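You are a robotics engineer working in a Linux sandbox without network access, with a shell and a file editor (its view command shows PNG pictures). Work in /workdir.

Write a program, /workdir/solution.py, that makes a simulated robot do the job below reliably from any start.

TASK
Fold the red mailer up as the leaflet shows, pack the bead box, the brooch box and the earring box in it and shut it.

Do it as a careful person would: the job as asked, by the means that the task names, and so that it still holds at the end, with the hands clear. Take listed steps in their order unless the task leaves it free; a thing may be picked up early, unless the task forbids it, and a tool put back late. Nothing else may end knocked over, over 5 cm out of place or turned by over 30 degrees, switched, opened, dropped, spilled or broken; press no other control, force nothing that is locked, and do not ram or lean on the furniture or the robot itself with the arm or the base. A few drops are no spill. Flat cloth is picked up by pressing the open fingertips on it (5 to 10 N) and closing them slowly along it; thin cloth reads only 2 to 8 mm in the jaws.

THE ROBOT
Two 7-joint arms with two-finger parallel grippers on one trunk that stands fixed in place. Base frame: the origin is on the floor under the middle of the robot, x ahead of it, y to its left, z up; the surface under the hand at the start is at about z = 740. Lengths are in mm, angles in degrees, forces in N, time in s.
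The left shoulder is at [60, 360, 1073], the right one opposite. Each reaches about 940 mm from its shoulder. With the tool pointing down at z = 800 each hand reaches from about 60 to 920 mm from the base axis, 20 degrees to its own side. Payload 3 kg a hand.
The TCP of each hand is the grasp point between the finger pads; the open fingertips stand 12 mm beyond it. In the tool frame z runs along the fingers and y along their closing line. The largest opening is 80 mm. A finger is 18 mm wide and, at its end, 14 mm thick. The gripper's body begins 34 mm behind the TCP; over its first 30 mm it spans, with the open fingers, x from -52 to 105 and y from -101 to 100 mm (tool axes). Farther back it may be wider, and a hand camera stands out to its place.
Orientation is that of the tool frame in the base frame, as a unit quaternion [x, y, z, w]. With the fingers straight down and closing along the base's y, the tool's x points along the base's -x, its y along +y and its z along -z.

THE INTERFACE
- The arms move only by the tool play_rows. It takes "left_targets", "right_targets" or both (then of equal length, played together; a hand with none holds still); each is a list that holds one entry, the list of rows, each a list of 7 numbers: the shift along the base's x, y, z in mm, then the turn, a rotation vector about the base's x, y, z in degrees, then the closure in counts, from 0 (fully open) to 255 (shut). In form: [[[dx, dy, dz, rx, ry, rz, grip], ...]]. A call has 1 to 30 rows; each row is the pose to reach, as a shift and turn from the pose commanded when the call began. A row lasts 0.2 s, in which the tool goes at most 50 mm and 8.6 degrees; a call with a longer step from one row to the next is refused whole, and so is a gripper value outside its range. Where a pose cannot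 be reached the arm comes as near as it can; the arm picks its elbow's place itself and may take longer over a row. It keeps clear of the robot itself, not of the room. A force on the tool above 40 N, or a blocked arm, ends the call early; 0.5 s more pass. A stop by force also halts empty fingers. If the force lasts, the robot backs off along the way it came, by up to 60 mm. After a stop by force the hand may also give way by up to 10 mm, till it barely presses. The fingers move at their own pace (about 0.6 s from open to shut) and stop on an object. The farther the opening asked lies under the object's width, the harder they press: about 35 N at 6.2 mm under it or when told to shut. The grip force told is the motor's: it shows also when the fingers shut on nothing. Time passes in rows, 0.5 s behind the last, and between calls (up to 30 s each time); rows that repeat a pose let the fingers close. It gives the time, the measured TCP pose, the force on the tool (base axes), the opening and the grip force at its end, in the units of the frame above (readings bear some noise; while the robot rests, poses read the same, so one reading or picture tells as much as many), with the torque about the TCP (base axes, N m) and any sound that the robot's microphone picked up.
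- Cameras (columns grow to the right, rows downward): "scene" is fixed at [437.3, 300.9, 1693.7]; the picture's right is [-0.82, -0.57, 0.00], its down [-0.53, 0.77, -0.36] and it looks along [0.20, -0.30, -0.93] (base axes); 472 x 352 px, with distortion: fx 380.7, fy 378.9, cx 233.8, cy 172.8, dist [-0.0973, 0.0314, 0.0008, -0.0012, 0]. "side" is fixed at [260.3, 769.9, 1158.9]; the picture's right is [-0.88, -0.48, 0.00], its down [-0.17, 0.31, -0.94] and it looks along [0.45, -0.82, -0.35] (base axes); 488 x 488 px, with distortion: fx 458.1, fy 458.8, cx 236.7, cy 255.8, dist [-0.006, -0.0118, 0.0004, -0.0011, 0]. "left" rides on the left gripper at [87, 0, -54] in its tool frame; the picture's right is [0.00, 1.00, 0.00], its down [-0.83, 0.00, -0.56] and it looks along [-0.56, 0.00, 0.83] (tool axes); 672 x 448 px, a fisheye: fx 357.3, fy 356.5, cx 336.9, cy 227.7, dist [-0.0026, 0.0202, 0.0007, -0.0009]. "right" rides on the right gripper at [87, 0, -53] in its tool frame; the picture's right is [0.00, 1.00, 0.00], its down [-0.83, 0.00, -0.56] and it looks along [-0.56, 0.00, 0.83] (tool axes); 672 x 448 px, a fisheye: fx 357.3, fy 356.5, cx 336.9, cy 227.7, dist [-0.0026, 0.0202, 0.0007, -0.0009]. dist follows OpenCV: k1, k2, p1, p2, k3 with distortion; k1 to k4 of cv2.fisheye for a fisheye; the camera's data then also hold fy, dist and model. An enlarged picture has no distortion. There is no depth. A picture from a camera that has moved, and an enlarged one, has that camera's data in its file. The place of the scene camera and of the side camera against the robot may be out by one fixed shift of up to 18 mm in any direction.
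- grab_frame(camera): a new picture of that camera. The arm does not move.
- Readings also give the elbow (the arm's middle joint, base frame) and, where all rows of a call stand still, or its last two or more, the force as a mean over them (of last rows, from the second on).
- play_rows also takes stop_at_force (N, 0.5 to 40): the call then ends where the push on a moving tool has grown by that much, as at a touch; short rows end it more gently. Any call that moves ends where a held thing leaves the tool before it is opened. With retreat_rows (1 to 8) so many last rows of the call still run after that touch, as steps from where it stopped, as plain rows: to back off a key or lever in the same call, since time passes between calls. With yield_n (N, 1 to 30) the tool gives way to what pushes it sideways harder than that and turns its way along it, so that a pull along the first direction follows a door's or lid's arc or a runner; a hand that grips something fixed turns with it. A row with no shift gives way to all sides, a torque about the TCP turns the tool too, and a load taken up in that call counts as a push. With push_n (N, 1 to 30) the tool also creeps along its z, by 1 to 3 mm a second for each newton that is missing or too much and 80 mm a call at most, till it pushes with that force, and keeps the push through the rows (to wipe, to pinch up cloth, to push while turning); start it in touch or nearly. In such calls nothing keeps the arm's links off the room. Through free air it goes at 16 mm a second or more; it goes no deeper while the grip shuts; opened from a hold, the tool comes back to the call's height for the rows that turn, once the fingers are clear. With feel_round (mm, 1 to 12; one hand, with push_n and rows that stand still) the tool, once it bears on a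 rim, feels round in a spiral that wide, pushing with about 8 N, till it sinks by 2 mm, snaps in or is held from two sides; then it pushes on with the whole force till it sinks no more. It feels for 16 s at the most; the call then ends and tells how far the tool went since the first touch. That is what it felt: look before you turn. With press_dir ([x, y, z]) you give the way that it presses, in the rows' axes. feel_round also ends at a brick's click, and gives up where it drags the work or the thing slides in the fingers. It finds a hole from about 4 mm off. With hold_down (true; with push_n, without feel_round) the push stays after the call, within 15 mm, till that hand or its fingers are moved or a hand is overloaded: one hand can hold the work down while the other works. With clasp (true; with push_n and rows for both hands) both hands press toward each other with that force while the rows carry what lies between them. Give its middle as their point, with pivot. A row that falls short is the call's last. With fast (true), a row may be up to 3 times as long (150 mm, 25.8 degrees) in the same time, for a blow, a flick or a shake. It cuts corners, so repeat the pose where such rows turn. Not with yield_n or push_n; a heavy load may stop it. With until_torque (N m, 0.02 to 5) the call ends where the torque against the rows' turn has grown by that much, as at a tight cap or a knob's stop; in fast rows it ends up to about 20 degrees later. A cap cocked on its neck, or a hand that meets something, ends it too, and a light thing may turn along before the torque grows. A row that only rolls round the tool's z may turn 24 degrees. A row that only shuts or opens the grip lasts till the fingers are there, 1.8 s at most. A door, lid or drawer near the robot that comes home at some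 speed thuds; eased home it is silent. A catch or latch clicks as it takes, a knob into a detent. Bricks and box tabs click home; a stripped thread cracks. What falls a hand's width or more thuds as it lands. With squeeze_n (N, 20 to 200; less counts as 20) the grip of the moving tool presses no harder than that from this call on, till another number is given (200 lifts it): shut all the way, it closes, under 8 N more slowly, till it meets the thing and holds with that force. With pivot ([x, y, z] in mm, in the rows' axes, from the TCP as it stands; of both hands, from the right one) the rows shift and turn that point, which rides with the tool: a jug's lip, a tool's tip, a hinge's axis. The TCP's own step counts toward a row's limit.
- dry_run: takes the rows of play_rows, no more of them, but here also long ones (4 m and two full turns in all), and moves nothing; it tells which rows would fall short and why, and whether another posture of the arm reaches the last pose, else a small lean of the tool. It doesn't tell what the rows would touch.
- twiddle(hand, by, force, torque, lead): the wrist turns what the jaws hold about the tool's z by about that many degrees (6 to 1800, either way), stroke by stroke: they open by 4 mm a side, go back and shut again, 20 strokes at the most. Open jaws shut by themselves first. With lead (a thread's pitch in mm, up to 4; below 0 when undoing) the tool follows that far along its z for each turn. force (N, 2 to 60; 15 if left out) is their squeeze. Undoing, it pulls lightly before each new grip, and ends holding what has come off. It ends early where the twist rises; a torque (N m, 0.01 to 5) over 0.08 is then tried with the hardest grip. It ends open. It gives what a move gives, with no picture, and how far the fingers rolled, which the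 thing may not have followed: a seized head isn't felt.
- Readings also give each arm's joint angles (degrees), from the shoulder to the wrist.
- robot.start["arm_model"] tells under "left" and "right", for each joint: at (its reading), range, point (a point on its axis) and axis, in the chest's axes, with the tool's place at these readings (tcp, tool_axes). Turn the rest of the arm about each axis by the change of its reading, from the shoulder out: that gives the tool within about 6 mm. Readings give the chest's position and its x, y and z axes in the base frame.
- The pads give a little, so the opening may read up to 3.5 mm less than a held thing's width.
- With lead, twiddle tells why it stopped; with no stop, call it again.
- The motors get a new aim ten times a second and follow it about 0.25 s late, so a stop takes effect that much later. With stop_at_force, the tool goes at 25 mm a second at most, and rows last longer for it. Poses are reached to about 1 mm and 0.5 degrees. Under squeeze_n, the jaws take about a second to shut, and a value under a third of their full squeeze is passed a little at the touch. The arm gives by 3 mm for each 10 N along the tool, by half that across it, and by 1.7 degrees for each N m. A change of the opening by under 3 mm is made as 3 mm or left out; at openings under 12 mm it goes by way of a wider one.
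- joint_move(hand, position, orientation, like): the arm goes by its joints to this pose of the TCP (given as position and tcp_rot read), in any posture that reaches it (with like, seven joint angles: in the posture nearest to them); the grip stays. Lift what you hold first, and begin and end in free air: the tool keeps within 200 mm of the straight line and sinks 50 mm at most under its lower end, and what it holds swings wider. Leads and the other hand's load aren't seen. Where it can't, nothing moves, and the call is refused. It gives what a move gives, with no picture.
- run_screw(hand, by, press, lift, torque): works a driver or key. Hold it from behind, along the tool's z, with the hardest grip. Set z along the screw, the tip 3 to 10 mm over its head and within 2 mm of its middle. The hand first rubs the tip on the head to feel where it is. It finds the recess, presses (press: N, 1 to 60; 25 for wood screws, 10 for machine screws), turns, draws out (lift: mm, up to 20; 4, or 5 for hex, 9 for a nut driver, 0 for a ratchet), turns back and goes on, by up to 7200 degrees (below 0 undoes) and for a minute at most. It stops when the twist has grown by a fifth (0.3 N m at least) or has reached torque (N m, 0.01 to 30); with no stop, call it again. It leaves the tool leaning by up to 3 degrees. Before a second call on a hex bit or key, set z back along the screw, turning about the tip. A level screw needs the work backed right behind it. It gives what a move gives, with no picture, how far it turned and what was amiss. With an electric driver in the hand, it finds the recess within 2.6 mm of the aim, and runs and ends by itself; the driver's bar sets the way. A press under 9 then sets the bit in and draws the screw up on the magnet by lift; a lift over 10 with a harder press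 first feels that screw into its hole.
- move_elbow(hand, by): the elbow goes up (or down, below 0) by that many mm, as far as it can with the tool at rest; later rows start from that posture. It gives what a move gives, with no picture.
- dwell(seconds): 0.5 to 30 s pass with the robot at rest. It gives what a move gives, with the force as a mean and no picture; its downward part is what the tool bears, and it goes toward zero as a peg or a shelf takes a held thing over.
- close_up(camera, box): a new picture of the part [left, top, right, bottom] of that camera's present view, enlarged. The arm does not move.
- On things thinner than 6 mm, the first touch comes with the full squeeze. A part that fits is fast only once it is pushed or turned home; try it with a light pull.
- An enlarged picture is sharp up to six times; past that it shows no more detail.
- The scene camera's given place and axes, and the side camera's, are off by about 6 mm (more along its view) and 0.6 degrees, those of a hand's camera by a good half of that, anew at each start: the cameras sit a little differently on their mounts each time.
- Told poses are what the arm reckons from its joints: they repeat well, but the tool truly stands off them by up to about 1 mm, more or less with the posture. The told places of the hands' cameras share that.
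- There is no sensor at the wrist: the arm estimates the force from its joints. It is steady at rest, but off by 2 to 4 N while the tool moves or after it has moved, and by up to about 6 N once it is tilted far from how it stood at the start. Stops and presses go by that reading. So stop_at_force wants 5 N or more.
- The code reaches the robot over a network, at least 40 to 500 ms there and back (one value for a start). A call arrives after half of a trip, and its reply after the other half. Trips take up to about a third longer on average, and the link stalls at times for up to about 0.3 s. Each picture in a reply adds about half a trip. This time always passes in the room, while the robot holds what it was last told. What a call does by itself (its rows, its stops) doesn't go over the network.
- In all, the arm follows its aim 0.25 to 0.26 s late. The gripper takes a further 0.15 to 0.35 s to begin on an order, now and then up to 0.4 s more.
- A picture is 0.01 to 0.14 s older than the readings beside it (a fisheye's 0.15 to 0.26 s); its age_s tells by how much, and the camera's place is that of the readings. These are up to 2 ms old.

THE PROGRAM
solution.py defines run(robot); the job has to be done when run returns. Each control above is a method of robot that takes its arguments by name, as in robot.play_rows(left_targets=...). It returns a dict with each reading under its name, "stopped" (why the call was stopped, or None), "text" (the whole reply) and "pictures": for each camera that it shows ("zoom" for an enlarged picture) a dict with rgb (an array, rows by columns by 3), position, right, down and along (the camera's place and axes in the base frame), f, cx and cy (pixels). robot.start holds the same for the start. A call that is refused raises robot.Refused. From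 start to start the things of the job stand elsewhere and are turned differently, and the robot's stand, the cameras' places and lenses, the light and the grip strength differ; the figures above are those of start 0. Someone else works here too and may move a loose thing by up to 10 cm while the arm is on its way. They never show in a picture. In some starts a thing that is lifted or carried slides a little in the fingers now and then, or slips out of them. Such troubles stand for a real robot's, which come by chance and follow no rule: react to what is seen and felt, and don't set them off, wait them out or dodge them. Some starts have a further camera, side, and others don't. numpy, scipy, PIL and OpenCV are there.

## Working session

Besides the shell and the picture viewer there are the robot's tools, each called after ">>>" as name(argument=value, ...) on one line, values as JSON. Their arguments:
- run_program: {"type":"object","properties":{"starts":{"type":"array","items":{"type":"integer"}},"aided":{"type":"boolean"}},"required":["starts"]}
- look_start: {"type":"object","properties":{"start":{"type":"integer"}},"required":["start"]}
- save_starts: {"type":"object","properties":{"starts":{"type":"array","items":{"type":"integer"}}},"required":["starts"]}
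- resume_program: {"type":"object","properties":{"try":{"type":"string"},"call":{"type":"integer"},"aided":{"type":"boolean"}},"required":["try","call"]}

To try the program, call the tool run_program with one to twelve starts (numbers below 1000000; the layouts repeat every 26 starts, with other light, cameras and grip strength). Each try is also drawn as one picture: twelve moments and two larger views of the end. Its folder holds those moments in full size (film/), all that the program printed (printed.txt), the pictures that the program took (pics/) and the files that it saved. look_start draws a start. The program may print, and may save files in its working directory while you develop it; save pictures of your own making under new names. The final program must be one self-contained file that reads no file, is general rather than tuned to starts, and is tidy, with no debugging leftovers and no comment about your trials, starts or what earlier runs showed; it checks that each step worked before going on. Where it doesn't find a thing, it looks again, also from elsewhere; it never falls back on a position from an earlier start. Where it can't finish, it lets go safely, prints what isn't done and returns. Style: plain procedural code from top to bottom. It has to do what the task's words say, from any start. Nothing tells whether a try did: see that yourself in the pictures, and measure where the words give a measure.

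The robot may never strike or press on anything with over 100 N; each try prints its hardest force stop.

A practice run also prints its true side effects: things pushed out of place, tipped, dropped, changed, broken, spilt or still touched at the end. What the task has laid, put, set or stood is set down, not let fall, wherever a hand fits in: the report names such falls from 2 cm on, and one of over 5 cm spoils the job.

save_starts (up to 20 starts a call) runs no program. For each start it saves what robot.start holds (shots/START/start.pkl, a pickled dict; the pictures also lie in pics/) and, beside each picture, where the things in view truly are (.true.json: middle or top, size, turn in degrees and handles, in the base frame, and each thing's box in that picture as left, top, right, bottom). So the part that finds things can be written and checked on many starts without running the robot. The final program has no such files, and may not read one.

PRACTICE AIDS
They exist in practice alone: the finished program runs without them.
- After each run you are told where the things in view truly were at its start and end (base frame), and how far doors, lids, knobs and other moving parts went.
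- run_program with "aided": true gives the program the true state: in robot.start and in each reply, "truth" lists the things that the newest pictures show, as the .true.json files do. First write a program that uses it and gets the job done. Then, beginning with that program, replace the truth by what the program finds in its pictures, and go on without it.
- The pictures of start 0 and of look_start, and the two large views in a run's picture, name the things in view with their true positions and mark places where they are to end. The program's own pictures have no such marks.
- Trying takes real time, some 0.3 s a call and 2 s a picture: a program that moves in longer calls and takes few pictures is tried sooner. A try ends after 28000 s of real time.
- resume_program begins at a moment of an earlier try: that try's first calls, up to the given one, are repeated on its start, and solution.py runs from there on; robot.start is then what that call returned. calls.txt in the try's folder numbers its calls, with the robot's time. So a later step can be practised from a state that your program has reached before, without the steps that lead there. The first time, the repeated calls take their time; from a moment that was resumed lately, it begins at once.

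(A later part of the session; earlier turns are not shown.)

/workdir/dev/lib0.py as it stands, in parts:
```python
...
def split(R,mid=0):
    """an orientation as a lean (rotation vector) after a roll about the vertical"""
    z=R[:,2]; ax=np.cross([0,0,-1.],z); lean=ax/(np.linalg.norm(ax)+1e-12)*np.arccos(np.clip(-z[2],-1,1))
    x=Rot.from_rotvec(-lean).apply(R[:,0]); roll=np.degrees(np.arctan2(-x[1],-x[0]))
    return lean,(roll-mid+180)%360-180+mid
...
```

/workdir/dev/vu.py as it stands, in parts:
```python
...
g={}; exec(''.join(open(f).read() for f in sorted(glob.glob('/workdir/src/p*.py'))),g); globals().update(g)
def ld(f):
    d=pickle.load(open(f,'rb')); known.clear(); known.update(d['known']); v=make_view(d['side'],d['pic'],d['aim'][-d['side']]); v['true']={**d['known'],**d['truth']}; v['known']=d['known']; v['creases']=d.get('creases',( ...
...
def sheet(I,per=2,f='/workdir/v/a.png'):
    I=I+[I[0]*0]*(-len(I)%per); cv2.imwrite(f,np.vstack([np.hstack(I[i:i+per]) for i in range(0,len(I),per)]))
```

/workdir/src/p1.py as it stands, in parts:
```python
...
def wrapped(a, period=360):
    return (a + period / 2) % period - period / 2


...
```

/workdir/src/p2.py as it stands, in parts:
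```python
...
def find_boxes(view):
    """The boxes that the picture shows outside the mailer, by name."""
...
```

```bash
cd /workdir; cat src/p1.py
```

```text
"""Fold the red mailer, pack the three jewellery boxes in it and shut it.

Lengths are in mm, angles in degrees, forces in N. The mailer has a frame of its own: the origin lies on
the table under the middle of the base panel, u runs to the right along the long side, v toward the lid
and h upward. A side is +1 (right) or -1 (left); each hand works on its own side of the mailer.
A hand's pose is a position, a rotation matrix and the opening of the jaws (None leaves it as it is).
"""
import re

import cv2
import numpy as np
from scipy.optimize import least_squares
from scipy.spatial.transform import Rotation

LEFT, RIGHT = -1, 1
NAME = {LEFT: 'left', RIGHT: 'right'}
U, V, H = np.eye(3)

CARD = 2.7          # thickness of the card
HALF_DEPTH = 51.5   # from the middle of the base to the creases of the front and back walls
HALF_WIDTH = 88.3   # the same for the side walls
WALL = 63.0         # from the foot of a wall to its top
RIM = 65.7          # top of the folded side walls
HINGE = 64.4        # height of the lid's crease on the upright back wall
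LID = 99.4          # from that crease to the tuck's
CARRY_ANGLE = 70    # of the front wall while the mailer is carried by it
TABLE = 740.0       # the table's height, till a finger has felt it
RED = 0.19          # the least redness of the card in a picture
BOX_HEIGHT = 16.0
BOX_SIZE = {'bead box': (55.0, 36.0), 'earring box': (50.0, 40.0), 'brooch box': (46.0, 46.0)}
BOX_PLACE = {'bead box': LEFT, 'brooch box': RIGHT, 'earring box': 0}
BOX_MEASURES = ('foreign', 'coolness', 'green', 'black', 'white')
TRAY_WIDTH = 125    # of the board under the boxes, which has the table's colour

POSE_DOUBTS = {'x': 10, 'y': 10, 'yaw': 3}
CAMERA_MOUNT = (87, 0, -54)
ROLL_MIDDLE = {LEFT: -80, RIGHT: 70}
STAND_BY = {LEFT: (470, 330, 1070), RIGHT: (400, -560, 1050)}
CALIBRATION_VIEWS = {LEFT: ((-20, 35), (-70, 35)), RIGHT: ((-40, 20), (15, 35), (80, 25))}  # heading and tilt

# Balls that fill a hand and its wrist: x, y and z in the tool's frame, and the radius.
HAND_BALLS = ([(0, y, -68, 42) for y in (-75, -38, 0, 38, 75)] + [(88, 0, -64, 28), (-40, 0, -62, 28)]
              + [(0, 0, z, 58) for z in (-130, -180, -230, -280)])

# The hands' farthest poses in the work: the side, the fingertips and a point on the tool's axis behind them.
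FARTHEST = ((LEFT, (-35, 43, 141), (-66, 65, 234)), (LEFT, (-44, -4, 100), (-18, -4, 197)),
            (LEFT, (-123, 82, 116), (-222, 82, 126)), (RIGHT, (15, 245, 172), (32, 238, 270)))

robot = None
known = {}      # what the pictures have told: the mailer's pose, its creases' angles, the cameras' errors
boxes = {}      # name: where that box was last seen
aim = {}        # side: the pose and opening last commanded
latest = {}     # the robot's newest readings, and which hand moved last
sounds = []     # the clicks heard lately


class Trouble(Exception):
    """A step did not go as planned."""


# ---------------------------------------------------------------- geometry

def vec(*values):
    return np.array(values, float)


def unit(v):
    return np.asarray(v, float) / np.linalg.norm(v, axis=-1, keepdims=True)


def sin(a):
    return np.sin(np.radians(a))


def cos(a):
    return np.cos(np.radians(a))


def turn(axis, a):
    return cv2.Rodrigues(np.radians(a) * np.asarray(axis, float))[0]


def wrapped(a, period=360):
    return (a + period / 2) % period - period / 2


def tool_axes(z, x):
    z = unit(z)
    x = unit(x - z * (x @ z))
    return np.column_stack([x, np.cross(z, x), z])


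DOWN = tool_axes(-H, -U)


def mailer_frame():
    return vec(known['x'], known['y'], known['z']), turn(H, known['yaw'])


def in_room(point):
    origin, axes = mailer_frame()
    return origin + axes @ point


def in_mailer(point):
    origin, axes = mailer_frame()
    return (point - origin) @ axes


# ---------------------------------------------------------------- the mailer's panels

def rectangle(u0, u1, v0, v1):
    return [(u0, v0), (u1, v0), (u1, v1), (u0, v1)]


def describe_panels():
    """For each panel of the flat blank: its parent, a point and the axis of its crease, and its outline."""
    tuck = [(72.7, 214), (72.7, 249.5), (69.3, 261), (61.5, 269.2), (50, 272.2)]
    ear = [(85, 55.2), (128, 55.2), (132.5, 59), (132.5, 97), (106.5, 111.3), (85, 112.6)]
    wing = [(77, 117.5), (92.5, 121), (106.4, 129.6), (118.7, 142.4), (131, 160), (131.3, 189.3), (77, 208.8)]
    panels = {
        'base': (None, None, None, rectangle(-HALF_WIDTH, HALF_WIDTH, -HALF_DEPTH, HALF_DEPTH)),
        'front': ('base', -HALF_DEPTH * V, -U, rectangle(-85, 85, -114.5, -HALF_DEPTH)),
        'back': ('base', HALF_DEPTH * V, U, rectangle(-85, 85, HALF_DEPTH, 114.6)),
        'lid': ('back', 114.6 * V, U, rectangle(-77, 77, 114.6, 214)),
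        'tuck': ('lid', 214 * V, U, tuck + [(-u, v) for u, v in tuck[::-1]]),
    }
    for side, name in NAME.items():
        for part, parent, outline in (
                ('front ear', 'front', [(u, -v) for u, v in ear]),
                ('back ear', 'back', ear),
                ('wall', 'base', rectangle(HALF_WIDTH, 151.3, -53, 53)),
                ('wall top', f'{name} wall', rectangle(151.3, 158.2, -48.8, 48.8)),
                ('inner wall', f'{name} wall top', [(158.2, -48.8), (219.4, -45.9), (219.4, 45.9), (158.2, 48.8)]),
                ('wing', 'lid', wing)):
            panels[f'{name} {part}'] = (parent, side * outline[0][0] * U, -side * V,
                                        [(side * u, v) for u, v in outline])
    return panels


def sample_outline(corners, spacing):
    """Points along a convex outline, and the outward normal at each."""
    corners = np.array([(u, v, 0) for u, v in corners], float)
    points, normals = [], []
    for a, b in zip(corners, np.roll(corners, -1, 0)):
        normal = unit(np.cross(b - a, H))
        count = max(1, int(np.linalg.norm(b - a) / spacing))
        points += [a + (b - a) * (k + 1) / (count + 1) for k in range(count)]
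        normals += [normal * np.sign(normal @ (a - corners.mean(0)))] * count
    return np.array(points), np.array(normals)


def on_crease(name, points):
    """Which points of a panel's outline lie on a crease; the others lie on a cut edge."""
    lines = [panel[1:3] for other, panel in PANELS.items() if other != 'base' and name in (other, panel[0])]
    return np.any([np.abs((points - point) @ np.cross(axis, H)) < 0.1 for point, axis in lines], axis=0)


PANELS = describe_panels()
CREASES = [name for name in PANELS if name != 'base']
OUTLINES = {name: sample_outline(panel[3], 4) for name, panel in PANELS.items()}
BLANK = np.vstack([points[::4] for points, _ in OUTLINES.values()])
RINGS = {name: np.array([(*(a + (b - a) * share), 0) for a, b in zip(vec(*panel[3]), np.roll(panel[3], -1, 0))
                         for share in (0, 0.25, 0.5, 0.75)]) for name, panel in PANELS.items()}
BORDERS = {name: sample_outline(panel[3], 1000) for name, panel in PANELS.items()}


def panel_poses(state):
    """Where each panel stands in the room, as an offset and a rotation of the flat blank."""
    poses = {'base': (vec(state['x'], state['y'], state['z'] + CARD / 2), turn(H, state['yaw']))}
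    for name in CREASES:
        parent, point, axis, _ = PANELS[name]
        offset, axes = poses[parent]
        fold = turn(axis, state[name])
        poses[name] = (offset + axes @ (point - fold @ point), axes @ fold)
    return poses


def first_hit(poses, eye, points):
    """How far along each ray from the eye to a point the first panel lies; 1 is at the point itself."""
    nearest = np.full(len(points), np.inf)
    for name, (offset, axes) in poses.items():
        start, rays = (eye - offset) @ axes, (points - eye) @ axes
        share = (np.sign(start[2]) * CARD / 2 - start[2]) / (rays[:, 2] + 1e-9)
        on_border, normals = BORDERS[name]
        inside = ((start + share[:, None] * rays) @ normals.T <= (on_border * normals).sum(1)).all(1)
        nearest = np.where(inside & (share > 0), np.minimum(nearest, share), nearest)
    return nearest


# ---------------------------------------------------------------- pictures

def mount_keys(side):
    return [f'{NAME[side]} camera {k}' for k in range(6)]


def make_view(side, picture, other_hand):
    """A hand camera's picture with the colour measures that the searches use, and where the hands hide it.

    Darkness and coolness are told against the wood; foreign is positive where neither wood nor card shows."""
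    rgb = cv2.GaussianBlur(np.asarray(picture['rgb'], np.float32), (0, 0), 0.6)
    red, green, blue = cv2.split(rgb)
    view = dict(picture, side=side, colour=rgb)
    view['axes'] = np.column_stack([picture['right'], picture['down'], picture['along']])
    view['redness'] = (red - green) / (red + green + 12)
    view['red level'] = red - 1.15 * green
    warmth = (red - blue) / (red + green + blue + 30)
    wood = (view['redness'] < 0.13) & (green > 70) & (warmth > 0.04)
    view['darkness'] = 1 - red / np.float32(np.median(np.append(red[wood], 150)))
    view['coolness'] = np.float32(np.percentile(np.append(warmth[wood], 0.12), 75)) - 0.065 - warmth
    view['foreign'] = np.maximum(view['coolness'], np.minimum(view['darkness'] - 0.55, RED - view['redness']))
    view['green'] = -0.2 - view['redness']
    view['black'] = np.min([view['darkness'] - 0.55, RED - view['redness'], -view['green']], axis=0)
    view['white'] = np.min([view['coolness'], 0.55 - view['darkness'], -view['green']], axis=0)
    height, width = red.shape
    row, column = np.indices(red.shape)
    fingers = (row > 0.69 * height) & (np.abs(column - view['cx']) > 0.14 * width)
    view['clear'] = np.uint8((column > 4) & (column < width - 5) & (row > 4) & (row < 0.92 * height) & ~fingers)
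    position, axes, gap = other_hand
    for *place, radius in HAND_BALLS + [(0, way * (gap / 2 + 9), z, 15) for way in (-1, 1) for z in (3, -20)]:
        centre = position + axes @ place
        distance = np.linalg.norm(centre - view['position'])
        if (centre - view['position']) @ view['along'] > 0.3 * distance:
            pixel = np.int32(project(view, known, centre)).tolist()
            cv2.circle(view['clear'], pixel, int(view['f'] * radius / distance), 0, -1)
    return view


def camera_pose(view, state):
    error = np.array([state[key] for key in mount_keys(view['side'])])
    return view['position'] + view['axes'] @ error[:3], view['axes'] @ turn(error[3:], 1)


def project(view, state, points):
    eye, axes = camera_pose(view, state)
    seen = (points - eye) @ axes
    radius = np.hypot(seen[..., 0], seen[..., 1]) + 1e-9
    angle = np.arctan2(radius, seen[..., 2])
    bent = angle * (1 + sum(k * angle ** (2 * n + 2) for n, k in enumerate(view['dist'])))
    return seen[..., :2] * (bent / radius)[..., None] * [view['f'], view['fy']] + [view['cx'], view['cy']]


def pick_up_pixels(image, pixels):
    pixels = pixels.astype(np.float32)
    return cv2.remap(image, pixels[..., 0], pixels[..., 1], cv2.INTER_LINEAR, borderMode=cv2.BORDER_REPLICATE)


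def in_sight(view, pixels):
    return pick_up_pixels(view['clear'], pixels.reshape(-1, *pixels.shape[-2:])).reshape(pixels.shape[:-1]) > 0


def find_edges(level, belongs, pixels, normals, reach):
    """Search along each normal for the fall in level where the picture belongs stops being positive.

    Gives the offsets in pixels and which searches found such a place."""
    if not len(pixels):
        return np.zeros(0), np.zeros(0, bool)
    offsets = np.arange(-reach - 3, reach + 3.1, 0.5)
    line = pixels[:, None] + normals[:, None] * offsets[:, None]
    profile, inside = pick_up_pixels(level, line), pick_up_pixels(belongs, line) > 0
    step = np.roll(profile, 2, 1) - np.roll(profile, -2, 1)
    likely = np.roll(inside, 4, 1) & ~(np.roll(inside, -2, 1) & np.roll(inside, -4, 1))
    likely &= (step >= np.roll(step, 1, 1)) & (step >= np.roll(step, -1, 1)) & (np.abs(offsets) <= reach)
    score = np.maximum(step, 0) * likely * np.exp(-(offsets / reach) ** 2)
    best, rows = score.argmax(1), np.arange(len(pixels))
    before, peak, after = (step[rows, best + k] for k in (-1, 0, 1))
    fraction = (after - before) / (2 * np.maximum(2 * peak - before - after, 1e-6))
    return offsets[best] + 0.5 * fraction, score[rows, best] > 0


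def outline_in_view(name, pose, eye):
    """A panel's outline as it shows from the eye: its points on the blank and in the room, the way outward
    across the line of sight, and the width that the card's brown core shows at each."""
    offset, axes = pose
    flat, outward = OUTLINES[name]
    rays = unit(flat - (eye - offset) @ axes)
    across = unit(np.cross(np.cross(H, outward), rays))
    across *= np.sign((across * outward).sum(1, keepdims=True))
    rounded = on_crease(name, flat)
    face = flat - H * np.sign(rays[:, 2:]) * CARD / 2
    flat = np.where(rounded[:, None], flat + across * CARD / 2, face)
    core = -CARD * (outward * rays).sum(1) * ~rounded
    notch = (name == 'front') & (np.abs(flat[:, 0]) < 14) & ~rounded
    use = (np.abs(rays[:, 2]) > 0.1) & ~notch
    columns = (np.full(len(flat), name), flat, offset + flat @ axes.T, offset + (face - outward) @ axes.T,
               across @ axes.T, np.cross(H, outward) @ axes.T, core)
    return [column[use] for column in columns]


def mailer_edges(view, state, reach, names=PANELS):
    """Match the panels' outlines with the borders of red in the picture.

    Gives, for every outline point that ought to show: its panel, its place on the blank, the pixel found
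    for it, the outline's normal in the picture and whether the search found anything."""
    poses = panel_poses(state)
    eye = camera_pose(view, state)[0]
    parts = [outline_in_view(name, poses[name], eye) for name in names]
    panel, flat, points, inner, across, along, core = (np.concatenate(column) for column in zip(*parts))
    distance = np.linalg.norm(points - eye, axis=1)
    across = across * distance[:, None] / view['f']
    pixels = project(view, state, points)
    normals = unit(project(view, state, points + along) - pixels)[:, ::-1] * [1, -1]
    normals *= np.sign((normals * (project(view, state, points + across) - pixels)).sum(1, keepdims=True))
    unhidden = first_hit(poses, eye, inner) > 1 - 1.5 / distance
    skyline = np.all([np.isinf(first_hit(poses, eye, points + k * across)) for k in (2.5, 6)], axis=0)
    use = unhidden & (skyline | (core > 2 * distance / view['f'])) & in_sight(view, pixels)
    offsets, found = find_edges(view['red level'], view['redness'] - RED, pixels[use], normals[use], reach)
    return panel[use], flat[use], pixels[use] + normals[use] * offsets[:, None], normals[use], found


def adjust(state, doubts, misses):
    """Change the entries named in doubts, each within about its doubt, till the misses in pixels are least."""
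    keys = list(doubts)
    start, scale = np.array([state[key] for key in keys]), np.array([doubts[key] for key in keys])

    def changed(step):
        return {**state, **dict(zip(keys, start + step * scale))}

    def residuals(step):
        miss = misses(changed(step))
        return np.concatenate([np.sign(miss) * np.sqrt(np.log1p(miss ** 2)), step])

    return changed(least_squares(residuals, np.zeros(len(keys)), method='lm', max_nfev=12 * len(keys)).x)


def fit_mailer(views, state, doubts, reaches):
    """Fit the model to the pictures, searching ever nearer. Gives the state and the share of edges found."""
    for reach in reaches:
        matches = [mailer_edges(view, state, reach) for view in views]
        share = np.concatenate([match[4] for match in matches] + [np.zeros(20)]).mean()
        matches = [[column[match[4]] for column in match[:4]] for match in matches]
        members = [{name: match[0] == name for name in set(match[0])} for match in matches]

        def misses(trial):
            poses, result = panel_poses(trial), []
            for view, (_, flat, pixels, normals), member in zip(views, matches, members):
                points = np.empty_like(flat)
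                for name, rows in member.items():
                    points[rows] = poses[name][0] + flat[rows] @ poses[name][1].T
                result.append(((project(view, trial, points) - pixels) * normals).sum(1))
            return np.concatenate(result) / max(0.7, reach / 4)

        state = adjust(state, doubts, misses)
    return state, share


def red_covered(views, state):
    """How much more red than other colours the model's silhouette covers, in square centimetres."""
    poses, total = panel_poses(state), 0
    points = [poses[name][0] + ring @ poses[name][1].T for name, ring in RINGS.items()]
    for view in views:
        if 'evidence' not in view:
            view['evidence'] = np.float32(view['clear'] * np.where(view['redness'] > RED, 1, -0.7))
        silhouette = np.zeros_like(view['clear'])
        pixels = np.int32(8 * project(view, state, np.vstack(points)))
        for ring in np.split(pixels, np.cumsum([len(ring) for ring in points])[:-1]):
            cv2.fillPoly(silhouette, [ring], 1, shift=3)
        total += cv2.mean(view['evidence'], silhouette)[0] * cv2.countNonZero(silhouette)
    return total / 100


def best_cover(views, state, changes):
    """Of the state and its changes, the one whose silhouette covers the red best; creases change unwillingly."""
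    def merit(trial):
        return red_covered(views, trial) - 0.015 * sum(abs(trial[name] - known[name]) for name in CREASES)

    return max([state] + [{**state, **change} for change in changes], key=merit)


def match_silhouette(views, state, creases):
    """Move the model, and try these creases over their whole range, till it covers the red in the pictures."""
    for step in (16, 8, 4):
        for name in creases:
            angles = np.arange(0, 110, 8) if step > 4 else state[name] + vec(-6, -3, 3, 6)
            state = best_cover(views, state, [{name: angle} for angle in angles])
        sizes = {'x': step, 'y': step, 'yaw': step / 3, 'back': step / 4 * (state['back'] > 20)}
        for _ in range(12):
            before = state
            state = best_cover(views, state, [{key: state[key] + way * sizes[key]} for key in sizes for way in (-1, 1)])
            if state is before:
                break
    return state


def read_mailer(views, creases):
    """The mailer's place and angles by the pictures, and the share of its outline that agrees with them."""
    shifts = range(-120, 121, 40)
    moved = best_cover(views, known, [{'x': known['x'] + x, 'y': known['y'] + y} for x in shifts for y in shifts])
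    state = match_silhouette(views, known, creases)
    if moved is not known:
        state = best_cover(views, state, [match_silhouette(views, moved, creases)])
    loose = [name for name in CREASES if state[name] > 20 and not name.endswith(('top', 'inner wall'))]
    return fit_mailer(views, state, {**POSE_DOUBTS, 'lid': 1, **dict.fromkeys([*loose, *creases], 3)}, (8, 4, 3))


# ---------------------------------------------------------------- the table seen from above

CELL = 3.0
MAP_X, MAP_Y = np.meshgrid(np.arange(250, 1150, CELL), np.arange(-750, 600, CELL), indexing='ij')


def from_above(view, key, height=0):
    """One measure of the picture laid out on the table's plane, and where it was seen."""
    pixels = project(view, known, np.dstack([MAP_X, MAP_Y, np.full_like(MAP_X, known['z'] + height)]))
    return pick_up_pixels(view[key], pixels), in_sight(view, pixels)


def to_cells(points):
    """Room points as OpenCV's (column, row) on the map."""
    return np.stack([points[..., 1] - MAP_Y[0, 0], points[..., 0] - MAP_X[0, 0]], -1) / CELL


def search_blank(views):
    """The place and turn where the flat blank's shape best covers the red on the table, and how well."""
    evidence = np.zeros(MAP_X.shape, np.float32)
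    for view in views:
        redness, seen = from_above(view, 'redness')
        evidence += seen * np.where(redness > RED, 1, -1)
    evidence = cv2.copyMakeBorder(np.sign(evidence), 100, 100, 100, 100, cv2.BORDER_CONSTANT)
    results = []
    for yaw in range(-180, 180, 3):
        shape = np.zeros((201, 201), np.float32)
        for panel in PANELS.values():
            corners = np.array(panel[3]) @ turn(H, yaw)[:2, :2].T
            cv2.fillConvexPoly(shape, np.int32(np.round(corners[:, ::-1] / CELL + 100)), 1)
        shape = 2 * shape - cv2.dilate(shape, np.ones((15, 15)))
        _, best, _, (column, row) = cv2.minMaxLoc(cv2.matchTemplate(evidence, shape, cv2.TM_CCORR))
        results.append((best / np.abs(shape).sum(), MAP_X[row, column], MAP_Y[row, column], yaw))
    quality, x, y, yaw = max(results)
    return {'x': x, 'y': y, 'yaw': yaw}, quality
```

```bash
cd /workdir/dev; grep -n "def pin_cloth" -A45 p4_pin.bak; echo ------; grep -n "def spot_on_cloth" -A45 p2_pin.bak; echo -----; cat q7.py; echo ----; cat w0.py; echo; cat mk.py; cat go.sh; cat ed.py; cat q5.py
```

```text
148:def pin_cloth(side, spot):
149-    """Put the shut fingers lightly on the cloth, so that it stays behind when the blank is drawn from under it."""
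150-    axes = turn(V, -28) @ DOWN
151-    pose = (spot - 12 * axes[:, 2], axes, 0)
152-    travel(side, shifted(pose, 55 * H))
153-    unloaded = force(side)[2]
154-    move(side, pose, step=4, touch=7)
155-    press_down(side, (*measured(side), None), -0.3 * H, 11, unloaded)
156-
157-
158-def fetch_mailer(side):
159-    """Get the front wall up with this hand, and take the mailer to the workplace by it."""
160-    require(side == prying_side(), 'the mailer is not turned as it should be')
161-    heading = np.clip(known['yaw'], -98, -65 if side == LEFT else -92) - known['yaw']
162-    hold_flat(-side, -side * 50, 62, 27, heading)
163-    look(side, slack=15)
164-    if known['front'] < 25:
165-        pry_front_up(side)
166-    move(-side, shifted(aim[-side], 3 * H))
167-    pinch_front(side, CARRY_ANGLE, 35, 18, high=110)
168-    lift_off(-side, turn(H, -95 - known['yaw']) @ vec(-side * 130, 0, 120))
169-    spot = spot_on_cloth()
170-    if spot is None:
171-        move(-side, (vec(*STAND_BY[-side]), DOWN, None), rough=True)
172-        carry_to_workplace(side)
173-    else:
174-        pin_cloth(-side, spot)
175-        carry_to_workplace(side)
176-        lift_off(-side, 150 * H)
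177-
178-
179-def start_folding():
180-    """Bring the mailer to the workplace, with its front wall in the left hand, and start the back wall's fold."""
181-    if known['back'] > 25:
182-        return
183-    if prying_side() == RIGHT:
184-        fetch_mailer(RIGHT)
185-        let_go(RIGHT, 80)
186-        look(RIGHT, 'front', slack=50)
187-    fetch_mailer(LEFT)
188-    look(RIGHT)
189-    raise_back()
190-    let_go(LEFT, 80)
191-    park(LEFT)
192-    look(RIGHT, 'back', 'front')
193-    require(known['back'] > 25, 'the back wall did not come up')
------
137:def spot_on_cloth():
138-    """If the buffing cloth laps over the flat blank: a point well on the cloth, at that place. Otherwise None."""
139-    lapping = (gaps_to(under_blank()) < 4) & (known['to cloth'] < 0)
140-    if known['back'] > 20 or prying_side() == RIGHT or not lapping.any():
141-        return None
142-    cost = np.hypot(MAP_X - MAP_X[lapping].mean(), MAP_Y - MAP_Y[lapping].mean())
143-    cost += 3 * np.maximum(20 + known['to cloth'], 0) + 5 * np.maximum(24 - gaps_to(under_blank()), 0)
144-    return vec(MAP_X.flat[cost.argmin()], MAP_Y.flat[cost.argmin()], known['z'])
145-
146-
147-def choose_workplace():
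148-    """The place and turn of the mailer where both arms reach it, the table bears it and nothing is in the way."""
149-    to_things, to_edge = known['to things'], known['to edge']
150-    hands = [(side * u, v, 0) for side in NAME for u, v in ((245, -70), (245, -20), (245, 30), (200, 80))]
151-    bearing = [(-90, -55, 0), (90, -55, 0), (-190, 0, 0), (190, 0, 0), (70, 160, 0)]
152-    places = vec(*[(x, y, yaw) for x in range(525, 640, 5) for y in range(-280, -60, 5) for yaw in (-92, -95, -98)])
153-    cost = 0.03 * np.linalg.norm(places[:, :2] - (565, -185), axis=1) + 0.1 * np.abs(places[:, 2] + 95)
154-    cost += intrusion(to_things, places, BLANK, 15) + 0.03 * intrusion(to_things, places, BLANK, 70)
155-    cost += intrusion(to_things, places, hands, 10)
156-    cost += 0.7 * intrusion(to_edge, places, bearing, 20) + 0.1 * intrusion(to_edge, places, bearing, 50)
157-    for side, tip, behind in FARTHEST:
158-        tip, behind = placed(places, [tip, behind]).transpose(1, 0, 2)
159-        cost += 2 * np.maximum(12 - spare_reach(side, tip - 12 * unit(tip - behind), unit(tip - behind)), 0)
160-    return places[cost.argmin()]
161-
162-
163-def choose_route():
164-    """Places of the mailer on a way to the workplace that leads round the things and well clear of the cloth."""
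165-    start, goal = vec(known['x'], known['y'], known['yaw']), known['workplace']
166-    start[2] = goal[2] + wrapped(start[2] - goal[2])
167-    shares, caught = np.linspace(0, 1, 9)[1:, None], spot_on_cloth() is not None
168-    routes = []
169-    for bend in [vec(x, y, 0) for x in range(-120, 61, 20) for y in range(-60, 121, 20)]:
170-        for first_part in (0, 0.5):
171-            by = start + (goal - start) * first_part + bend
172-            route = np.vstack([start + (by - start) * shares, by + (goal - by) * shares])
173-            cost = intrusion(known['to things'], route, BLANK, 15).mean() + 0.02 * np.linalg.norm(bend) - first_part
174-            routes.append((cost + caught * 0.15 * intrusion(known['to cloth'], by[None], BLANK, 70)[0], route))
175-    return min(routes, key=lambda entry: entry[0])[1]
-----
from vu import *
import vu
fs=sorted(glob.glob('/workdir/runs/036_*/v*boxes.pkl')+glob.glob('/workdir/runs/034_*/v*boxes.pkl'))[int(sys.argv[1])::2]
for f in fs:
    v=ld(f); o=[]
    for ms in (('foreign','coolness'),('foreign','coolness','green','black','white')):
        vu.g['BOX_MEASURES']=ms; t0=time.time(); b=find_boxes(v); T=v['T']
        o.append({n[:2]:(round(x['quality'],2),round(float(np.hypot(x['x']-T[n]['centre'][0],x['y']-T[n]['centre'][1])),1) if n in T else None,round(wrapped(x['yaw']-T[n]['yaw'],90 if n[:2]=='br' else 180)) if n in T else None) for n,x in sorted(b.items())})
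    bad=any(x[1] is None or x[1]>3 or abs(x[2])>3 for x in o[1].values())
    if bad or o[0].keys()!=o[1].keys(): print(f.split('/')[-2][4:],f[-14:-10],' '.join(f'{k}{x[0]},{x[1]},{x[2]}' for k,x in o[0].items()),'->',' '.join(f'{k}{x[0]},{x[1]},{x[2]}' for k,x in o[1].items()),round(time.time()-t0,1))
print(len(fs))
----


# ================================================================ dev wrapper
import pickle, zlib, base64, sys, time
def log(*a):
    with open('log.txt','a') as f: print(*a,file=f)
def tname(n): return {'front':'front wall','back':'back wall','tuck':'tuck flap'}.get(n,re.sub(r'(left|right) wall$',r'\1 outer wall',n).replace(' wing',' lid wing'))
AB={'front':'F','back':'B','lid':'lid','tuck':'tuck'}
for _s,_S in(('left','L'),('right','R')):
    for _n,_k in(('front ear','fe'),('back ear','be'),('wall','o'),('wall top','t'),('inner wall','i'),('wing','w')): AB[_s+' '+_n]=_S+_k
LIMIT=(700,1000)
DEV={'calls':0,'T':{},'n':0,'cams':{}}
class Proxy:
    def __init__(s,r): s.r=r; s.start=r.start; s.Refused=r.Refused
    def __getattr__(s,name):
        def call(**k):
            DEV['calls']+=1
            if not DEV.get('over') and (DEV['calls']>LIMIT[0] or latest.get('clock',0)>LIMIT[1]): DEV['over']=1; log('GUARD'); raise StopIteration
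            try: r=getattr(s.r,name)(**k)
            except s.r.Refused as e: log('  REFUSED',name,str(e)[:200]); raise
            if 'truth' in r: DEV['T']={t['name'].replace('red mailer ',''):t for t in r['truth']}
            extra=[l for l in r['text'].split('\n') if not l.startswith(('clock','left_','right_','chest','left joints','right joints','stops so far'))]
            if name=='play_rows' and extra and 'as much as was asked' not in extra[0]:
                f=sys._getframe(2); log(f"  ! c{DEV['calls']} t{r['clock']:.0f} {f.f_code.co_name}<{f.f_back.f_code.co_name}",' '.join(extra)[:200])
            return r
        return call
def true_state():
    T=DEV['T']; m=T.get('red mailer'); s={n:T[tname(n)]['now'] for n in CREASES if tname(n) in T}
    if m is None: return s
    src=[[0,0]]; dst=[m['centre'][:2]]
    for n,p in(('front wall',(0,-51.5)),('back wall',(0,51.5)),('left outer wall',(-88.3,0)),('right outer wall',(88.3,0))):
        if n in T: src.append(p); dst.append(T[n]['pivot'][:2])
    src=np.array(src,float); dst=np.array(dst,float); a=src-src.mean(0); b=dst-dst.mean(0); yaw=m['yaw']
    if len(src)>=4: yaw+=np.clip(wrapped(np.degrees(np.arctan2((a[:,0]*b[:,1]-a[:,1]*b[:,0]).sum(),(a*b).sum()))-yaw),-0.5,0.5)
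    c=dst.mean(0)-turn(H,yaw)[:2,:2]@src.mean(0); return dict(s,x=c[0],y=c[1],yaw=yaw)
def describe(s):
    o=''
    if 'x' in s: d=in_mailer(vec(s['x'],s['y'],0)); o=f"M{d[0]:.1f},{d[1]:.1f},{wrapped(s['yaw']-known['yaw']):.1f} "
    return o+' '.join(f"{AB[n]}={s[n]:.0f}" for n in CREASES if abs(s.get(n,0))>3.5)
def snap():
    if 'truth' not in robot.start: return {}
    if not DEV['cams']: DEV['cams']=robot.grab_frame(camera='scene')['pictures']['scene']
    c=DEV['cams']; d=in_room(vec(0,20,40))-c['position']; z=d@c['along']; x,y=c['cx']+c['f']*(d@c['right'])/z,c['cy']+c['f']*(d@c['down'])/z; r=c['f']*200/z; h,w=c['rgb'].shape[:2]
    robot.close_up(camera='scene',box=[int(max(0,x-r)),int(max(0,y-r)),int(min(w,x+r)),int(min(h,y+r))]); return true_state()
def st(tag): log(f"  {tag} c{DEV['calls']} t{latest['clock']:.0f}",describe(snap()))
def keep(tag,view,truth,**more):
    DEV['n']+=1; pic={k:view[k] for k in('rgb','position','right','down','along','f','fy','cx','cy','dist')}
    pickle.dump(dict(pic=pic,side=view['side'],truth=truth,T=DEV['T'],known={k:v for k,v in known.items() if not k.startswith('to ')},aim=dict(aim),**more),open(f"v{DEV['calls']:04d}_{tag}.pkl",'wb'))
def checkpoint(i):
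    k=dict(known)
    k.update({n:np.int16(np.clip(m,-999,999)) for n,m in k.items() if n.startswith('to ')})
    open(f"ck{i:02d}_{DEV['calls']}.txt",'w').write(base64.b64encode(zlib.compress(pickle.dumps((i,DEV['calls'],k,dict(aim),dict(boxes))))).decode())
_achieve,_begin,_run,_find_boxes,_area_inside,_find_blank=achieve,begin,run,find_boxes,area_inside,find_blank
def begin(r):
    _begin(r) if not RESUME else None
    if RESUME:
        global robot
        robot=r; latest.update(r.start,**{'busy hand':LEFT}); DEV['from'],DEV['calls'],k,a,b=pickle.loads(zlib.decompress(base64.b64decode(RESUME)))
        k.update({n:np.float32(m) for n,m in k.items() if n.startswith('to ')})
        known.update(k); aim.update(a); boxes.update(b)
        if 'left_position' not in latest or 'right_position' not in latest: wait(0.5)
def achieve(step,*arguments):
    i=DEV['step']=DEV.get('step',-1)+1
    if i<DEV.get('from',0): return True
    if i>=UNTIL: raise StopIteration
    checkpoint(i); log(f"{i} {step.__name__} {arguments} c{DEV['calls']} t{latest.get('clock',0):.0f}")
    def logged(*a):
        try: step(*a)
        except Trouble as t:
            log('  TROUBLE',t); st('trouble'); DEV['tr',i]=DEV.get(('tr',i),0)+1
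            if DEV['tr',i]>=(1 if i==1 and known['to cloth'][under_blank()].min()<25 else 3): log('GUARD'); raise StopIteration
            raise
    return _achieve(logged,*arguments)
def find_boxes(view):
    b=_find_boxes(view); T=DEV['T']; keep('boxes',view,{})
    log('  boxes',' '.join(f"{n[:2]}:q{x['quality']:.2f}"+(f",{x['x']-T[n]['centre'][0]:.1f},{x['y']-T[n]['centre'][1]:.1f},{wrapped(x['yaw']-T[n]['yaw'],90):.0f}" if n in T else '') for n,x in b.items())); return b
def area_inside():
    a=_area_inside(); T=DEV['T']; log('  area',a,' '.join(f"{n[:2]}:{np.round(in_mailer(vec(*T[n]['centre'])),1).tolist()}y{wrapped(T[n]['yaw']-known['yaw'],180):.0f}" for n in BOX_SIZE if n in T),describe(true_state())); return a
def find_blank():
    _find_blank(); st('blank'); log('  z',round(known['z'],1),'at',np.round([known['x'],known['y'],known['yaw']]),'work',known['workplace'],'mounts',np.round([known[k] for s in NAME for k in mount_keys(s)],1).tolist())
def watched(f):
    def g(*a,**k):
        r=f(*a,**k); st(f.__name__); return r
    return g
for _n in WATCH: globals()[_n]=watched(globals()[_n])
def wall():
    import os; open('clock.txt','w').write('x'); return os.path.getmtime('clock.txt')-BUILT
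def run(r):
    log('wall',round(wall()))
    if wall()>LATEST: log('SKIPPED'); return
    try: _run(Proxy(r))
    except StopIteration: checkpoint(DEV['step'])
    except Exception:
        import traceback; log(traceback.format_exc())
    st('end'); log('cpu',round(time.process_time()),'wall',round(wall()))

"""mk.py [w1] [until=N] [from=runs/xxx/ckNN_CCC.txt] [watch=a,b] | final"""
import sys,glob,time
a=dict((x.split('=')+[''])[:2] for x in sys.argv[1:]); s=''.join(open(f).read() for f in sorted(glob.glob('/workdir/src/p*.py')))
if 'final' not in a:
    s+=f"\nRESUME={open(a['from']).read()!r}\n" if 'from' in a else "\nRESUME=''\n"
    s+=f"BUILT={time.time()}\nLATEST={a.get('latest',1e9)}\n"
    s+=f"UNTIL={a.get('until',99)}\nWATCH={[w for w in a.get('watch','').split(',') if w]}\n"+open('/workdir/dev/w0.py').read()
    for k in a:
        if k[0]=='w' and k[1:].isdigit(): s+=open(f'/workdir/dev/{k}.py').read()
open('/workdir/solution.py','w').write(s); compile(s,'s','exec')
cd /workdir/dev; python mk.py "$@" watch=pry_front_up,carry_to_workplace,raise_back,overfold_back,overfold_front,fold_ears,raise_flap,nudge_back_wall,roll_flap,set_box_in,crease_tuck,fold_wing,lead_tuck_in,press_lid_home; grep -c . ../solution.py; date
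def edit(f,*pairs):
    f=f'/workdir/src/{f}.py'; s=open(f).read()
    for a,b in zip(pairs[::2],pairs[1::2]):
        assert s.count(a)==1,(s.count(a),a[:80]); s=s.replace(a,b)
    open(f,'w').write(s)
def func(f,name,new):
    import re
    f=f'/workdir/src/{f}.py'; s=open(f).read(); m=re.search(rf'^def {name}\(.*?(?=^\n\n\S|\Z)',s,re.S|re.M); assert m,name
    s=s[:m.start()]+new.strip('\n')+'\n'+s[m.end():] if new.strip() else s[:m.start()]+s[m.end()+2:]
    open(f,'w').write(s)
from m1 import *
import vu
class Fake:
    class Refused(Exception): pass
    def __init__(s): s.p={k:[vec(*STAND_BY[k]),DOWN,80] for k in NAME}; s.n=0
    def out(s,stop=None):
        o=dict(text='',stopped=stop)
        for k,n in NAME.items():
            p,a,w=s.p[k]; tip=(p+12*a[:,2])[2]
            o.update({f'{n}_position':p,f'{n}_tcp_rot':Rotation.from_matrix(a).as_quat(),f'{n}_grip_width':max(w,2.7),f'{n}_ft_force':[0,0,max(0,(745-tip)*3.3)]})
        return o
    def play_rows(s,stop_at_force=None,**k):
        for key,(rows,) in k.items():
            side=LEFT if key[0]=='l' else RIGHT; p,a,_=aim[side]; last=np.zeros(6)
            for r in np.array(rows):
                assert np.linalg.norm(r[:3]-last[:3])<=50 and np.degrees((Rotation.from_rotvec(r[3:6],degrees=True)*Rotation.from_rotvec(last[3:6],degrees=True).inv()).magnitude())<8.6
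                last=r; s.p[side]=[p+r[:3],turn(r[3:6],1)@a,80*(1-r[6]/255)]
            print(key[0],len(rows),np.round(s.p[side][0]),round(s.p[side][2]),'spare',round(spare_reach(side,s.p[side][0],s.p[side][1][:,2])))
        return s.out()
f=vu.g['robot']=Fake(); vu.g['look']=lambda *a,**k:None
for n in (1,25):
    setup(n); latest.update(f.out()); aim.update({k:tuple(f.p[k]) for k in NAME}); r=lift_cloth(RIGHT,spot_on_cloth()); move(RIGHT,r,step=12)
setup(18); known.update(zip(('x','y','yaw'),known['workplace'])); known.update({'left wall':90,'back':88,'front':90}); clear_way_to_boxes(); print(known['x'],known['y']); back_off()
```

```bash
cd /workdir/dev; cat vu.py | head -40; cat m1.py; cat w2.py | head -60; ls ../runs/036_start126/*boxes.pkl; ls ../runs/036_*/v*boxes.pkl | wc -l
cat > q7.py <<'E'
from vu import *
import vu
fs=sys.argv[1:]
for f in fs:
    v=ld(f); o=[]; ts=[]
    for ms in (('foreign','coolness'),('foreign','coolness','green','black','white')):
        vu.g['BOX_MEASURES']=ms; t0=time.time(); b=find_boxes(v); T=v['T']; ts.append(round(time.time()-t0,1))
        o.append({n[:2]:(round(x['quality'],2),round(float(np.hypot(x['x']-T[n]['centre'][0],x['y']-T[n]['centre'][1])),1) if n in T else None,round(wrapped(x['yaw']-T[n]['yaw'],90 if n[:2]=='br' else 180)) if n in T else None) for n,x in sorted(b.items())})
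    print(f.split('/')[-2][4:],f[-14:-10],' '.join(f'{k}{x[0]},{x[1]},{x[2]}' for k,x in o[0].items()),'->',' '.join(f'{k}{x[0]},{x[1]},{x[2]}' for k,x in o[1].items()),ts,flush=True)
E
OMP_NUM_THREADS=1 OPENBLAS_NUM_THREADS=1 timeout 50 python q7.py ../runs/036_start126/v*boxes.pkl
```

```text
import pickle,glob,sys,time,numpy as np,cv2
g={}; exec(''.join(open(f).read() for f in sorted(glob.glob('/workdir/src/p*.py'))),g); globals().update(g)
def ld(f):
    d=pickle.load(open(f,'rb')); known.clear(); known.update(d['known']); v=make_view(d['side'],d['pic'],d['aim'][-d['side']]); v['true']={**d['known'],**d['truth']}; v['known']=d['known']; v['creases']=d.get('creases',()); v['f_']=f; v['aim']=d['aim']; v['T']=d['T']; return v
def draw(v,state,reach=3,z=1,crop=True):
    im=cv2.resize(np.ascontiguousarray(v['rgb'][...,::-1]),None,fx=z,fy=z,interpolation=cv2.INTER_CUBIC); panel,flat,px,n,found=mailer_edges(v,state,reach); P=panel_poses(state)
    for a,f,ok in zip(panel,flat,found):
        q=(project(v,state,P[a][0]+P[a][1]@f)+0.5)*z-0.5; cv2.circle(im,tuple(np.round(q).astype(int)),1,(0,255,0) if ok else (255,0,0),-1)
    if crop: im=im[int(30*z):int(400*z),int(100*z):int(570*z)].copy()
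    cv2.putText(im,v['f_'].split('/')[-1][:5],(4,14),0,0.5,(0,255,255)); return im
def sheet(I,per=2,f='/workdir/v/a.png'):
    I=I+[I[0]*0]*(-len(I)%per); cv2.imwrite(f,np.vstack([np.hstack(I[i:i+per]) for i in range(0,len(I),per)]))
from vu import *
import json
def views_of(d):
    out=[]
    for f in sorted(glob.glob(d+'/pics/0[0-2][0-9]_[lr]*.json')):
        n=int(f.split('/')[-1][:3])
        if n==0 or 'true' in f: continue
        j=json.load(open(f)); j['rgb']=cv2.imread(f[:-5]+'.png')[...,::-1]
        j={k:(np.array(x) if isinstance(x,list) else x) for k,x in j.items()}
        out.append(make_view(LEFT if 'left' in f else RIGHT,j,(vec(0,0,5000),np.eye(3),0)))
    return out[:7]
def truth(n):
    th={}
    for f in glob.glob(f'/workdir/shots/{n%26}/pics/*.true.json'):
        j=json.load(open(f)); th.update({t['name']:t for t in (j if isinstance(j,list) else j.get('things',[]))})
    return th
def setup(n,views=None):
    th=truth(n); known.clear(); known.update(dict.fromkeys(CREASES+mount_keys(LEFT)+mount_keys(RIGHT),0.)); m=th['red mailer']; known.update(z=740.,x=m['centre'][0],y=m['centre'][1],yaw=m['yaw'])
    boxes.clear(); boxes.update({k:dict(name=k,x=th[k]['centre'][0],y=th[k]['centre'][1],z=754.,yaw=th[k]['yaw']) for k in BOX_SIZE if k in th})
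    ds=[d for d in sorted(glob.glob('/workdir/runs/0[23][0-46-9]_start*')) if int(d.split('start')[1])%26==n and int(d.split('/')[-1][:3])>=28]
    if ds: views=views_of(ds[-1])
    else:
        d=pickle.load(open(f'/workdir/shots/{n}/start.pkl','rb')); views=[make_view(s,d['pictures'][NAME[s]],(vec(0,0,5000),np.eye(3),0)) for s in NAME]
    map_table(views); known['workplace']=choose_workplace(); return views,th
if __name__=='__main__':
    I=[]
    for n in map(int,sys.argv[1:]):
        views,th=setup(n); t0=time.time(); route=choose_route(); spot=spot_on_cloth(); print(n,len(views),route[[7,-1]].round().tolist(),spot,round(time.time()-t0,1))
        im=np.zeros(MAP_X.shape+(3,),np.float32); c_=np.zeros(MAP_X.shape)
        for v in views: c,seen=from_above(v,'colour'); im+=c*seen[...,None]; c_+=seen
        im=np.uint8(im/np.maximum(c_,1)[...,None])[...,::-1].copy()
        for m,col in zip(('to edge','to things','to cloth'),((255,255,0),(255,0,255),(255,0,0))): cv2.drawContours(im,cv2.findContours(np.uint8(known[m]<0),cv2.RETR_LIST,1)[0],-1,col)
        for c,col in((route[7],(0,160,0)),(route[-1],(0,255,255))):
            for p in PANELS.values(): cv2.polylines(im,[np.int32(to_cells(np.array(p[3])@turn(H,c[2])[:2,:2].T+c[:2]))],True,col)
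        if spot is not None: cv2.circle(im,np.int32(to_cells(spot)).tolist(),4,(0,0,0),-1)
        im=im[15:285,40:400][::-1,::-1].copy(); cv2.putText(im,str(n),(3,16),0,0.6,(0,255,255),2); I.append(im)
    sheet(I,4)
# live vision, logged against the truth
RESCUE=True
_read_mailer,_recover=read_mailer,recover
def read_mailer(views,creases):
    t=true_state(); T=DEV['T']; t={**snap(),**t}; DEV['T']={**DEV['T'],**T}
    for v in views: keep('look' if len(views)==1 else 'two'+NAME[v['side']],v,t,creases=creases)
    s,share=_read_mailer(views,creases)
    log(f"  look {''.join(NAME[v['side']][0] for v in views)} {','.join(AB[n] for n in creases[:4])} c{DEV['calls']} t{latest['clock']:.0f}",describe(t or s))
    e=(vec(s['x']-t['x'],s['y']-t['y'],0))@turn(H,s['yaw']) if 'x' in t else None
    log(f"       saw {share:.2f}",f"err {e[0]:.1f},{e[1]:.1f},{wrapped(s['yaw']-t['yaw']):.1f}" if e is not None else '',' '.join(f"{AB[n]}={s[n]:.0f}/{t[n]:.0f}" for n in CREASES if n in t and abs(s[n]-t[n])>3.5))
    if e is not None and RESCUE and (np.linalg.norm(e)>5 or abs(wrapped(s['yaw']-t['yaw']))>2.5 or share<0.6 or any(abs(s[n]-t[n])>(9 if 'ear' not in n else 20) for n in set(creases)|{'back','front','lid'} if n in t)):
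        log('  VISION WRONG'); return {**s,**t},0.9
    return s,share
def recover():
    log('  recover')
    try: _recover()
    except Trouble as t: log('  TROUBLE in recover',t); raise
def reading(side): return f"{np.round(in_mailer(measured(side)[0]+12*measured(side)[1][:,2]),1).tolist()} F{np.round(force(side)).astype(int).tolist()} w{opening(side):.1f} g{latest[NAME[side]+'_grasp_force']:.0f}"
_press_down,_carry,_seat=press_down,carry_to_workplace,seat_tab
def press_down(side,pose,give,load,unloaded):
    c=DEV['calls']
    try: _press_down(side,pose,give,load,unloaded)
    finally: log(f"  press {NAME[side]} load {load} unl {unloaded:.0f} n{DEV['calls']-c}",reading(side))
def carry_to_workplace(side):
    log('  route',choose_route()[[7,-1]].round().tolist(),'spot',spot_on_cloth()); _carry(side); log('  carried',reading(side),reading(-side))
def seat_tab(side):
    c=DEV['calls']; global move; m=move
    def logged(side,*a,**k):
        r=m(side,*a,**k); log('    seat',reading(side),'CLICK' if sounds else '',describe({k:v for k,v in true_state().items() if k in('back','front') or k.startswith(NAME[side])}) if sounds else ''); return r
    move=logged
    try: return _seat(side)
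    finally: move=m; st('seat')
_lift=lift_cloth
def lift_cloth(side,spot):
    r=_lift(side,spot); log('  cloth lifted',reading(side)); robot.grab_frame(camera='scene'); return r
../runs/036_start126/v0020_boxes.pkl
../runs/036_start126/v0269_boxes.pkl
../runs/036_start126/v0271_boxes.pkl
../runs/036_start126/v0289_boxes.pkl
../runs/036_start126/v0291_boxes.pkl
../runs/036_start126/v0293_boxes.pkl
../runs/036_start126/v0295_boxes.pkl
../runs/036_start126/v0297_boxes.pkl
../runs/036_start126/v0299_boxes.pkl
../runs/036_start126/v0317_boxes.pkl
../runs/036_start126/v0319_boxes.pkl
../runs/036_start126/v0321_boxes.pkl
../runs/036_start126/v0323_boxes.pkl
../runs/036_start126/v0325_boxes.pkl
64
start126 0020 be0.81,0.3,-1 br0.98,1.4,0 ea1.0,1.1,0 -> be0.81,0.3,-1 br0.98,1.4,0 ea1.0,1.1,0 [2.2, 5.0]
start126 0269 be0.98,0.8,0 br0.77,1.3,0 ea1.0,1.9,1 -> be0.98,0.8,0 br0.77,1.3,0 ea1.0,1.9,1 [2.5, 4.2]
start126 0271 ea1.0,3.3,0 -> be0.73,1.1,0 br0.8,1.6,2 ea1.0,3.3,0 [0.9, 2.6]
start126 0289 ea1.0,2.2,1 -> br0.78,2.1,1 ea1.0,2.2,1 [1.8, 4.1]
start126 0291 ea1.0,0.3,1 -> ea1.0,0.3,1 [1.4, 3.9]
start126 0293 br0.73,1.0,0 ea1.0,1.0,0 -> br0.73,1.0,0 ea1.0,1.0,0 [2.3, 4.9]
start126 0295 ea0.89,1.5,-1 -> ea0.89,1.5,-1 [1.2, 3.1]
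start126 0297 ea1.0,2.0,1 -> ea1.0,2.0,1 [2.1, 3.7]
```

```bash
cd /workdir/dev; sed -n '/^6 /,$p' ../runs/036_start126/log.txt | cut -c1-200 | head -60; cat > q8.py <<'E'
from vu import *
I=[]
for f in sys.argv[1:]:
    v=ld(f); im=np.ascontiguousarray(v['rgb'][...,::-1]).copy(); cv2.putText(im,f[-14:-10],(4,14),0,0.5,(0,255,255)); I.append(im)
sheet(I,2)
E
python q8.py ../runs/036_start126/v02{71,89,91,95}_boxes.pkl
```

```text
6 clear_way_to_boxes () c267 t572
7 pack_box ('bead box',) c267 t572
  boxes ea:q1.00,1.6,1.0,1 br:q0.77,0.3,1.3,-0 be:q0.98,0.4,0.6,-0
  boxes ea:q1.00,3.3,0.2,0
  TROUBLE the bead box is no longer where it was
  trouble c271 t580 M0.2,-0.6,0.2 Lfe=89 Lo=90 Lt=90 Li=90 Rfe=89 Ro=90 Rt=91 Ri=89
  recover
  look lr F,B,lid,tuck c287 t605 M0.1,-1.1,0.2 Rfe=89 Ro=90 Rt=91 Ri=89
       saw 0.92 err -0.2,1.4,-0.3 Rt=85/91 Ri=95/89
  boxes ea:q1.00,1.7,1.4,1
  boxes ea:q1.00,0.3,-0.1,1
  boxes ea:q1.00,-0.2,1.0,0 br:q0.73,-0.2,1.0,-0
  boxes ea:q0.89,1.5,-0.0,-1
  boxes ea:q1.00,1.4,1.4,1
  boxes ea:q0.95,0.3,-0.7,1
  area 405.0 be:[-346.8, -55.4, 13.6]y33 ea:[-394.4, 67.8, 13.6]y23 br:[-356.9, -1.0, 13.6]y28 M0.3,-0.8,-0.1 F=90 B=89 Lfe=89 Lbe=89 Lo=90 Lt=90 Li=90
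  TROUBLE the bead box is not seen in the mailer
  trouble c302 t637 M0.3,-0.8,-0.1 F=90 B=89 Lfe=89 Lbe=89 Lo=90 Lt=90 Li=90
  recover
  look lr F,B,lid,tuck c315 t656 M0.2,-1.4,0.3 Rfe=89 Ro=90 Rt=91 Ri=89
       saw 0.91 err -0.3,1.2,-0.3 Rt=85/91 Ri=95/89
  boxes ea:q1.00,0.5,-0.1,0
  boxes ea:q1.00,-0.3,0.9,1 br:q0.70,-0.2,0.8,0
  boxes ea:q0.89,1.0,-0.0,-0
  boxes ea:q1.00,0.8,1.6,1
  boxes ea:q0.98,0.5,-0.6,0
  area 414.0 be:[-346.7, -55.2, 13.6]y33 ea:[-394.3, 67.9, 13.6]y23 br:[-356.8, -0.9, 13.6]y28 M0.4,-0.6,-0.0 F=90 B=89 Lfe=89 Lbe=89 Lo=90 Lt=90 Li=90
  TROUBLE the bead box is not seen in the mailer
  trouble c328 t684 M0.4,-0.6,-0.0 F=90 B=89 Lfe=89 Lbe=89 Lo=90 Lt=90 Li=90
GUARD
  end c329 t684 M0.4,-0.6,-0.0 F=90 B=89 Lfe=89 Lbe=89 Lo=90 Lt=90 Li=90
cpu 57 wall 1631
```

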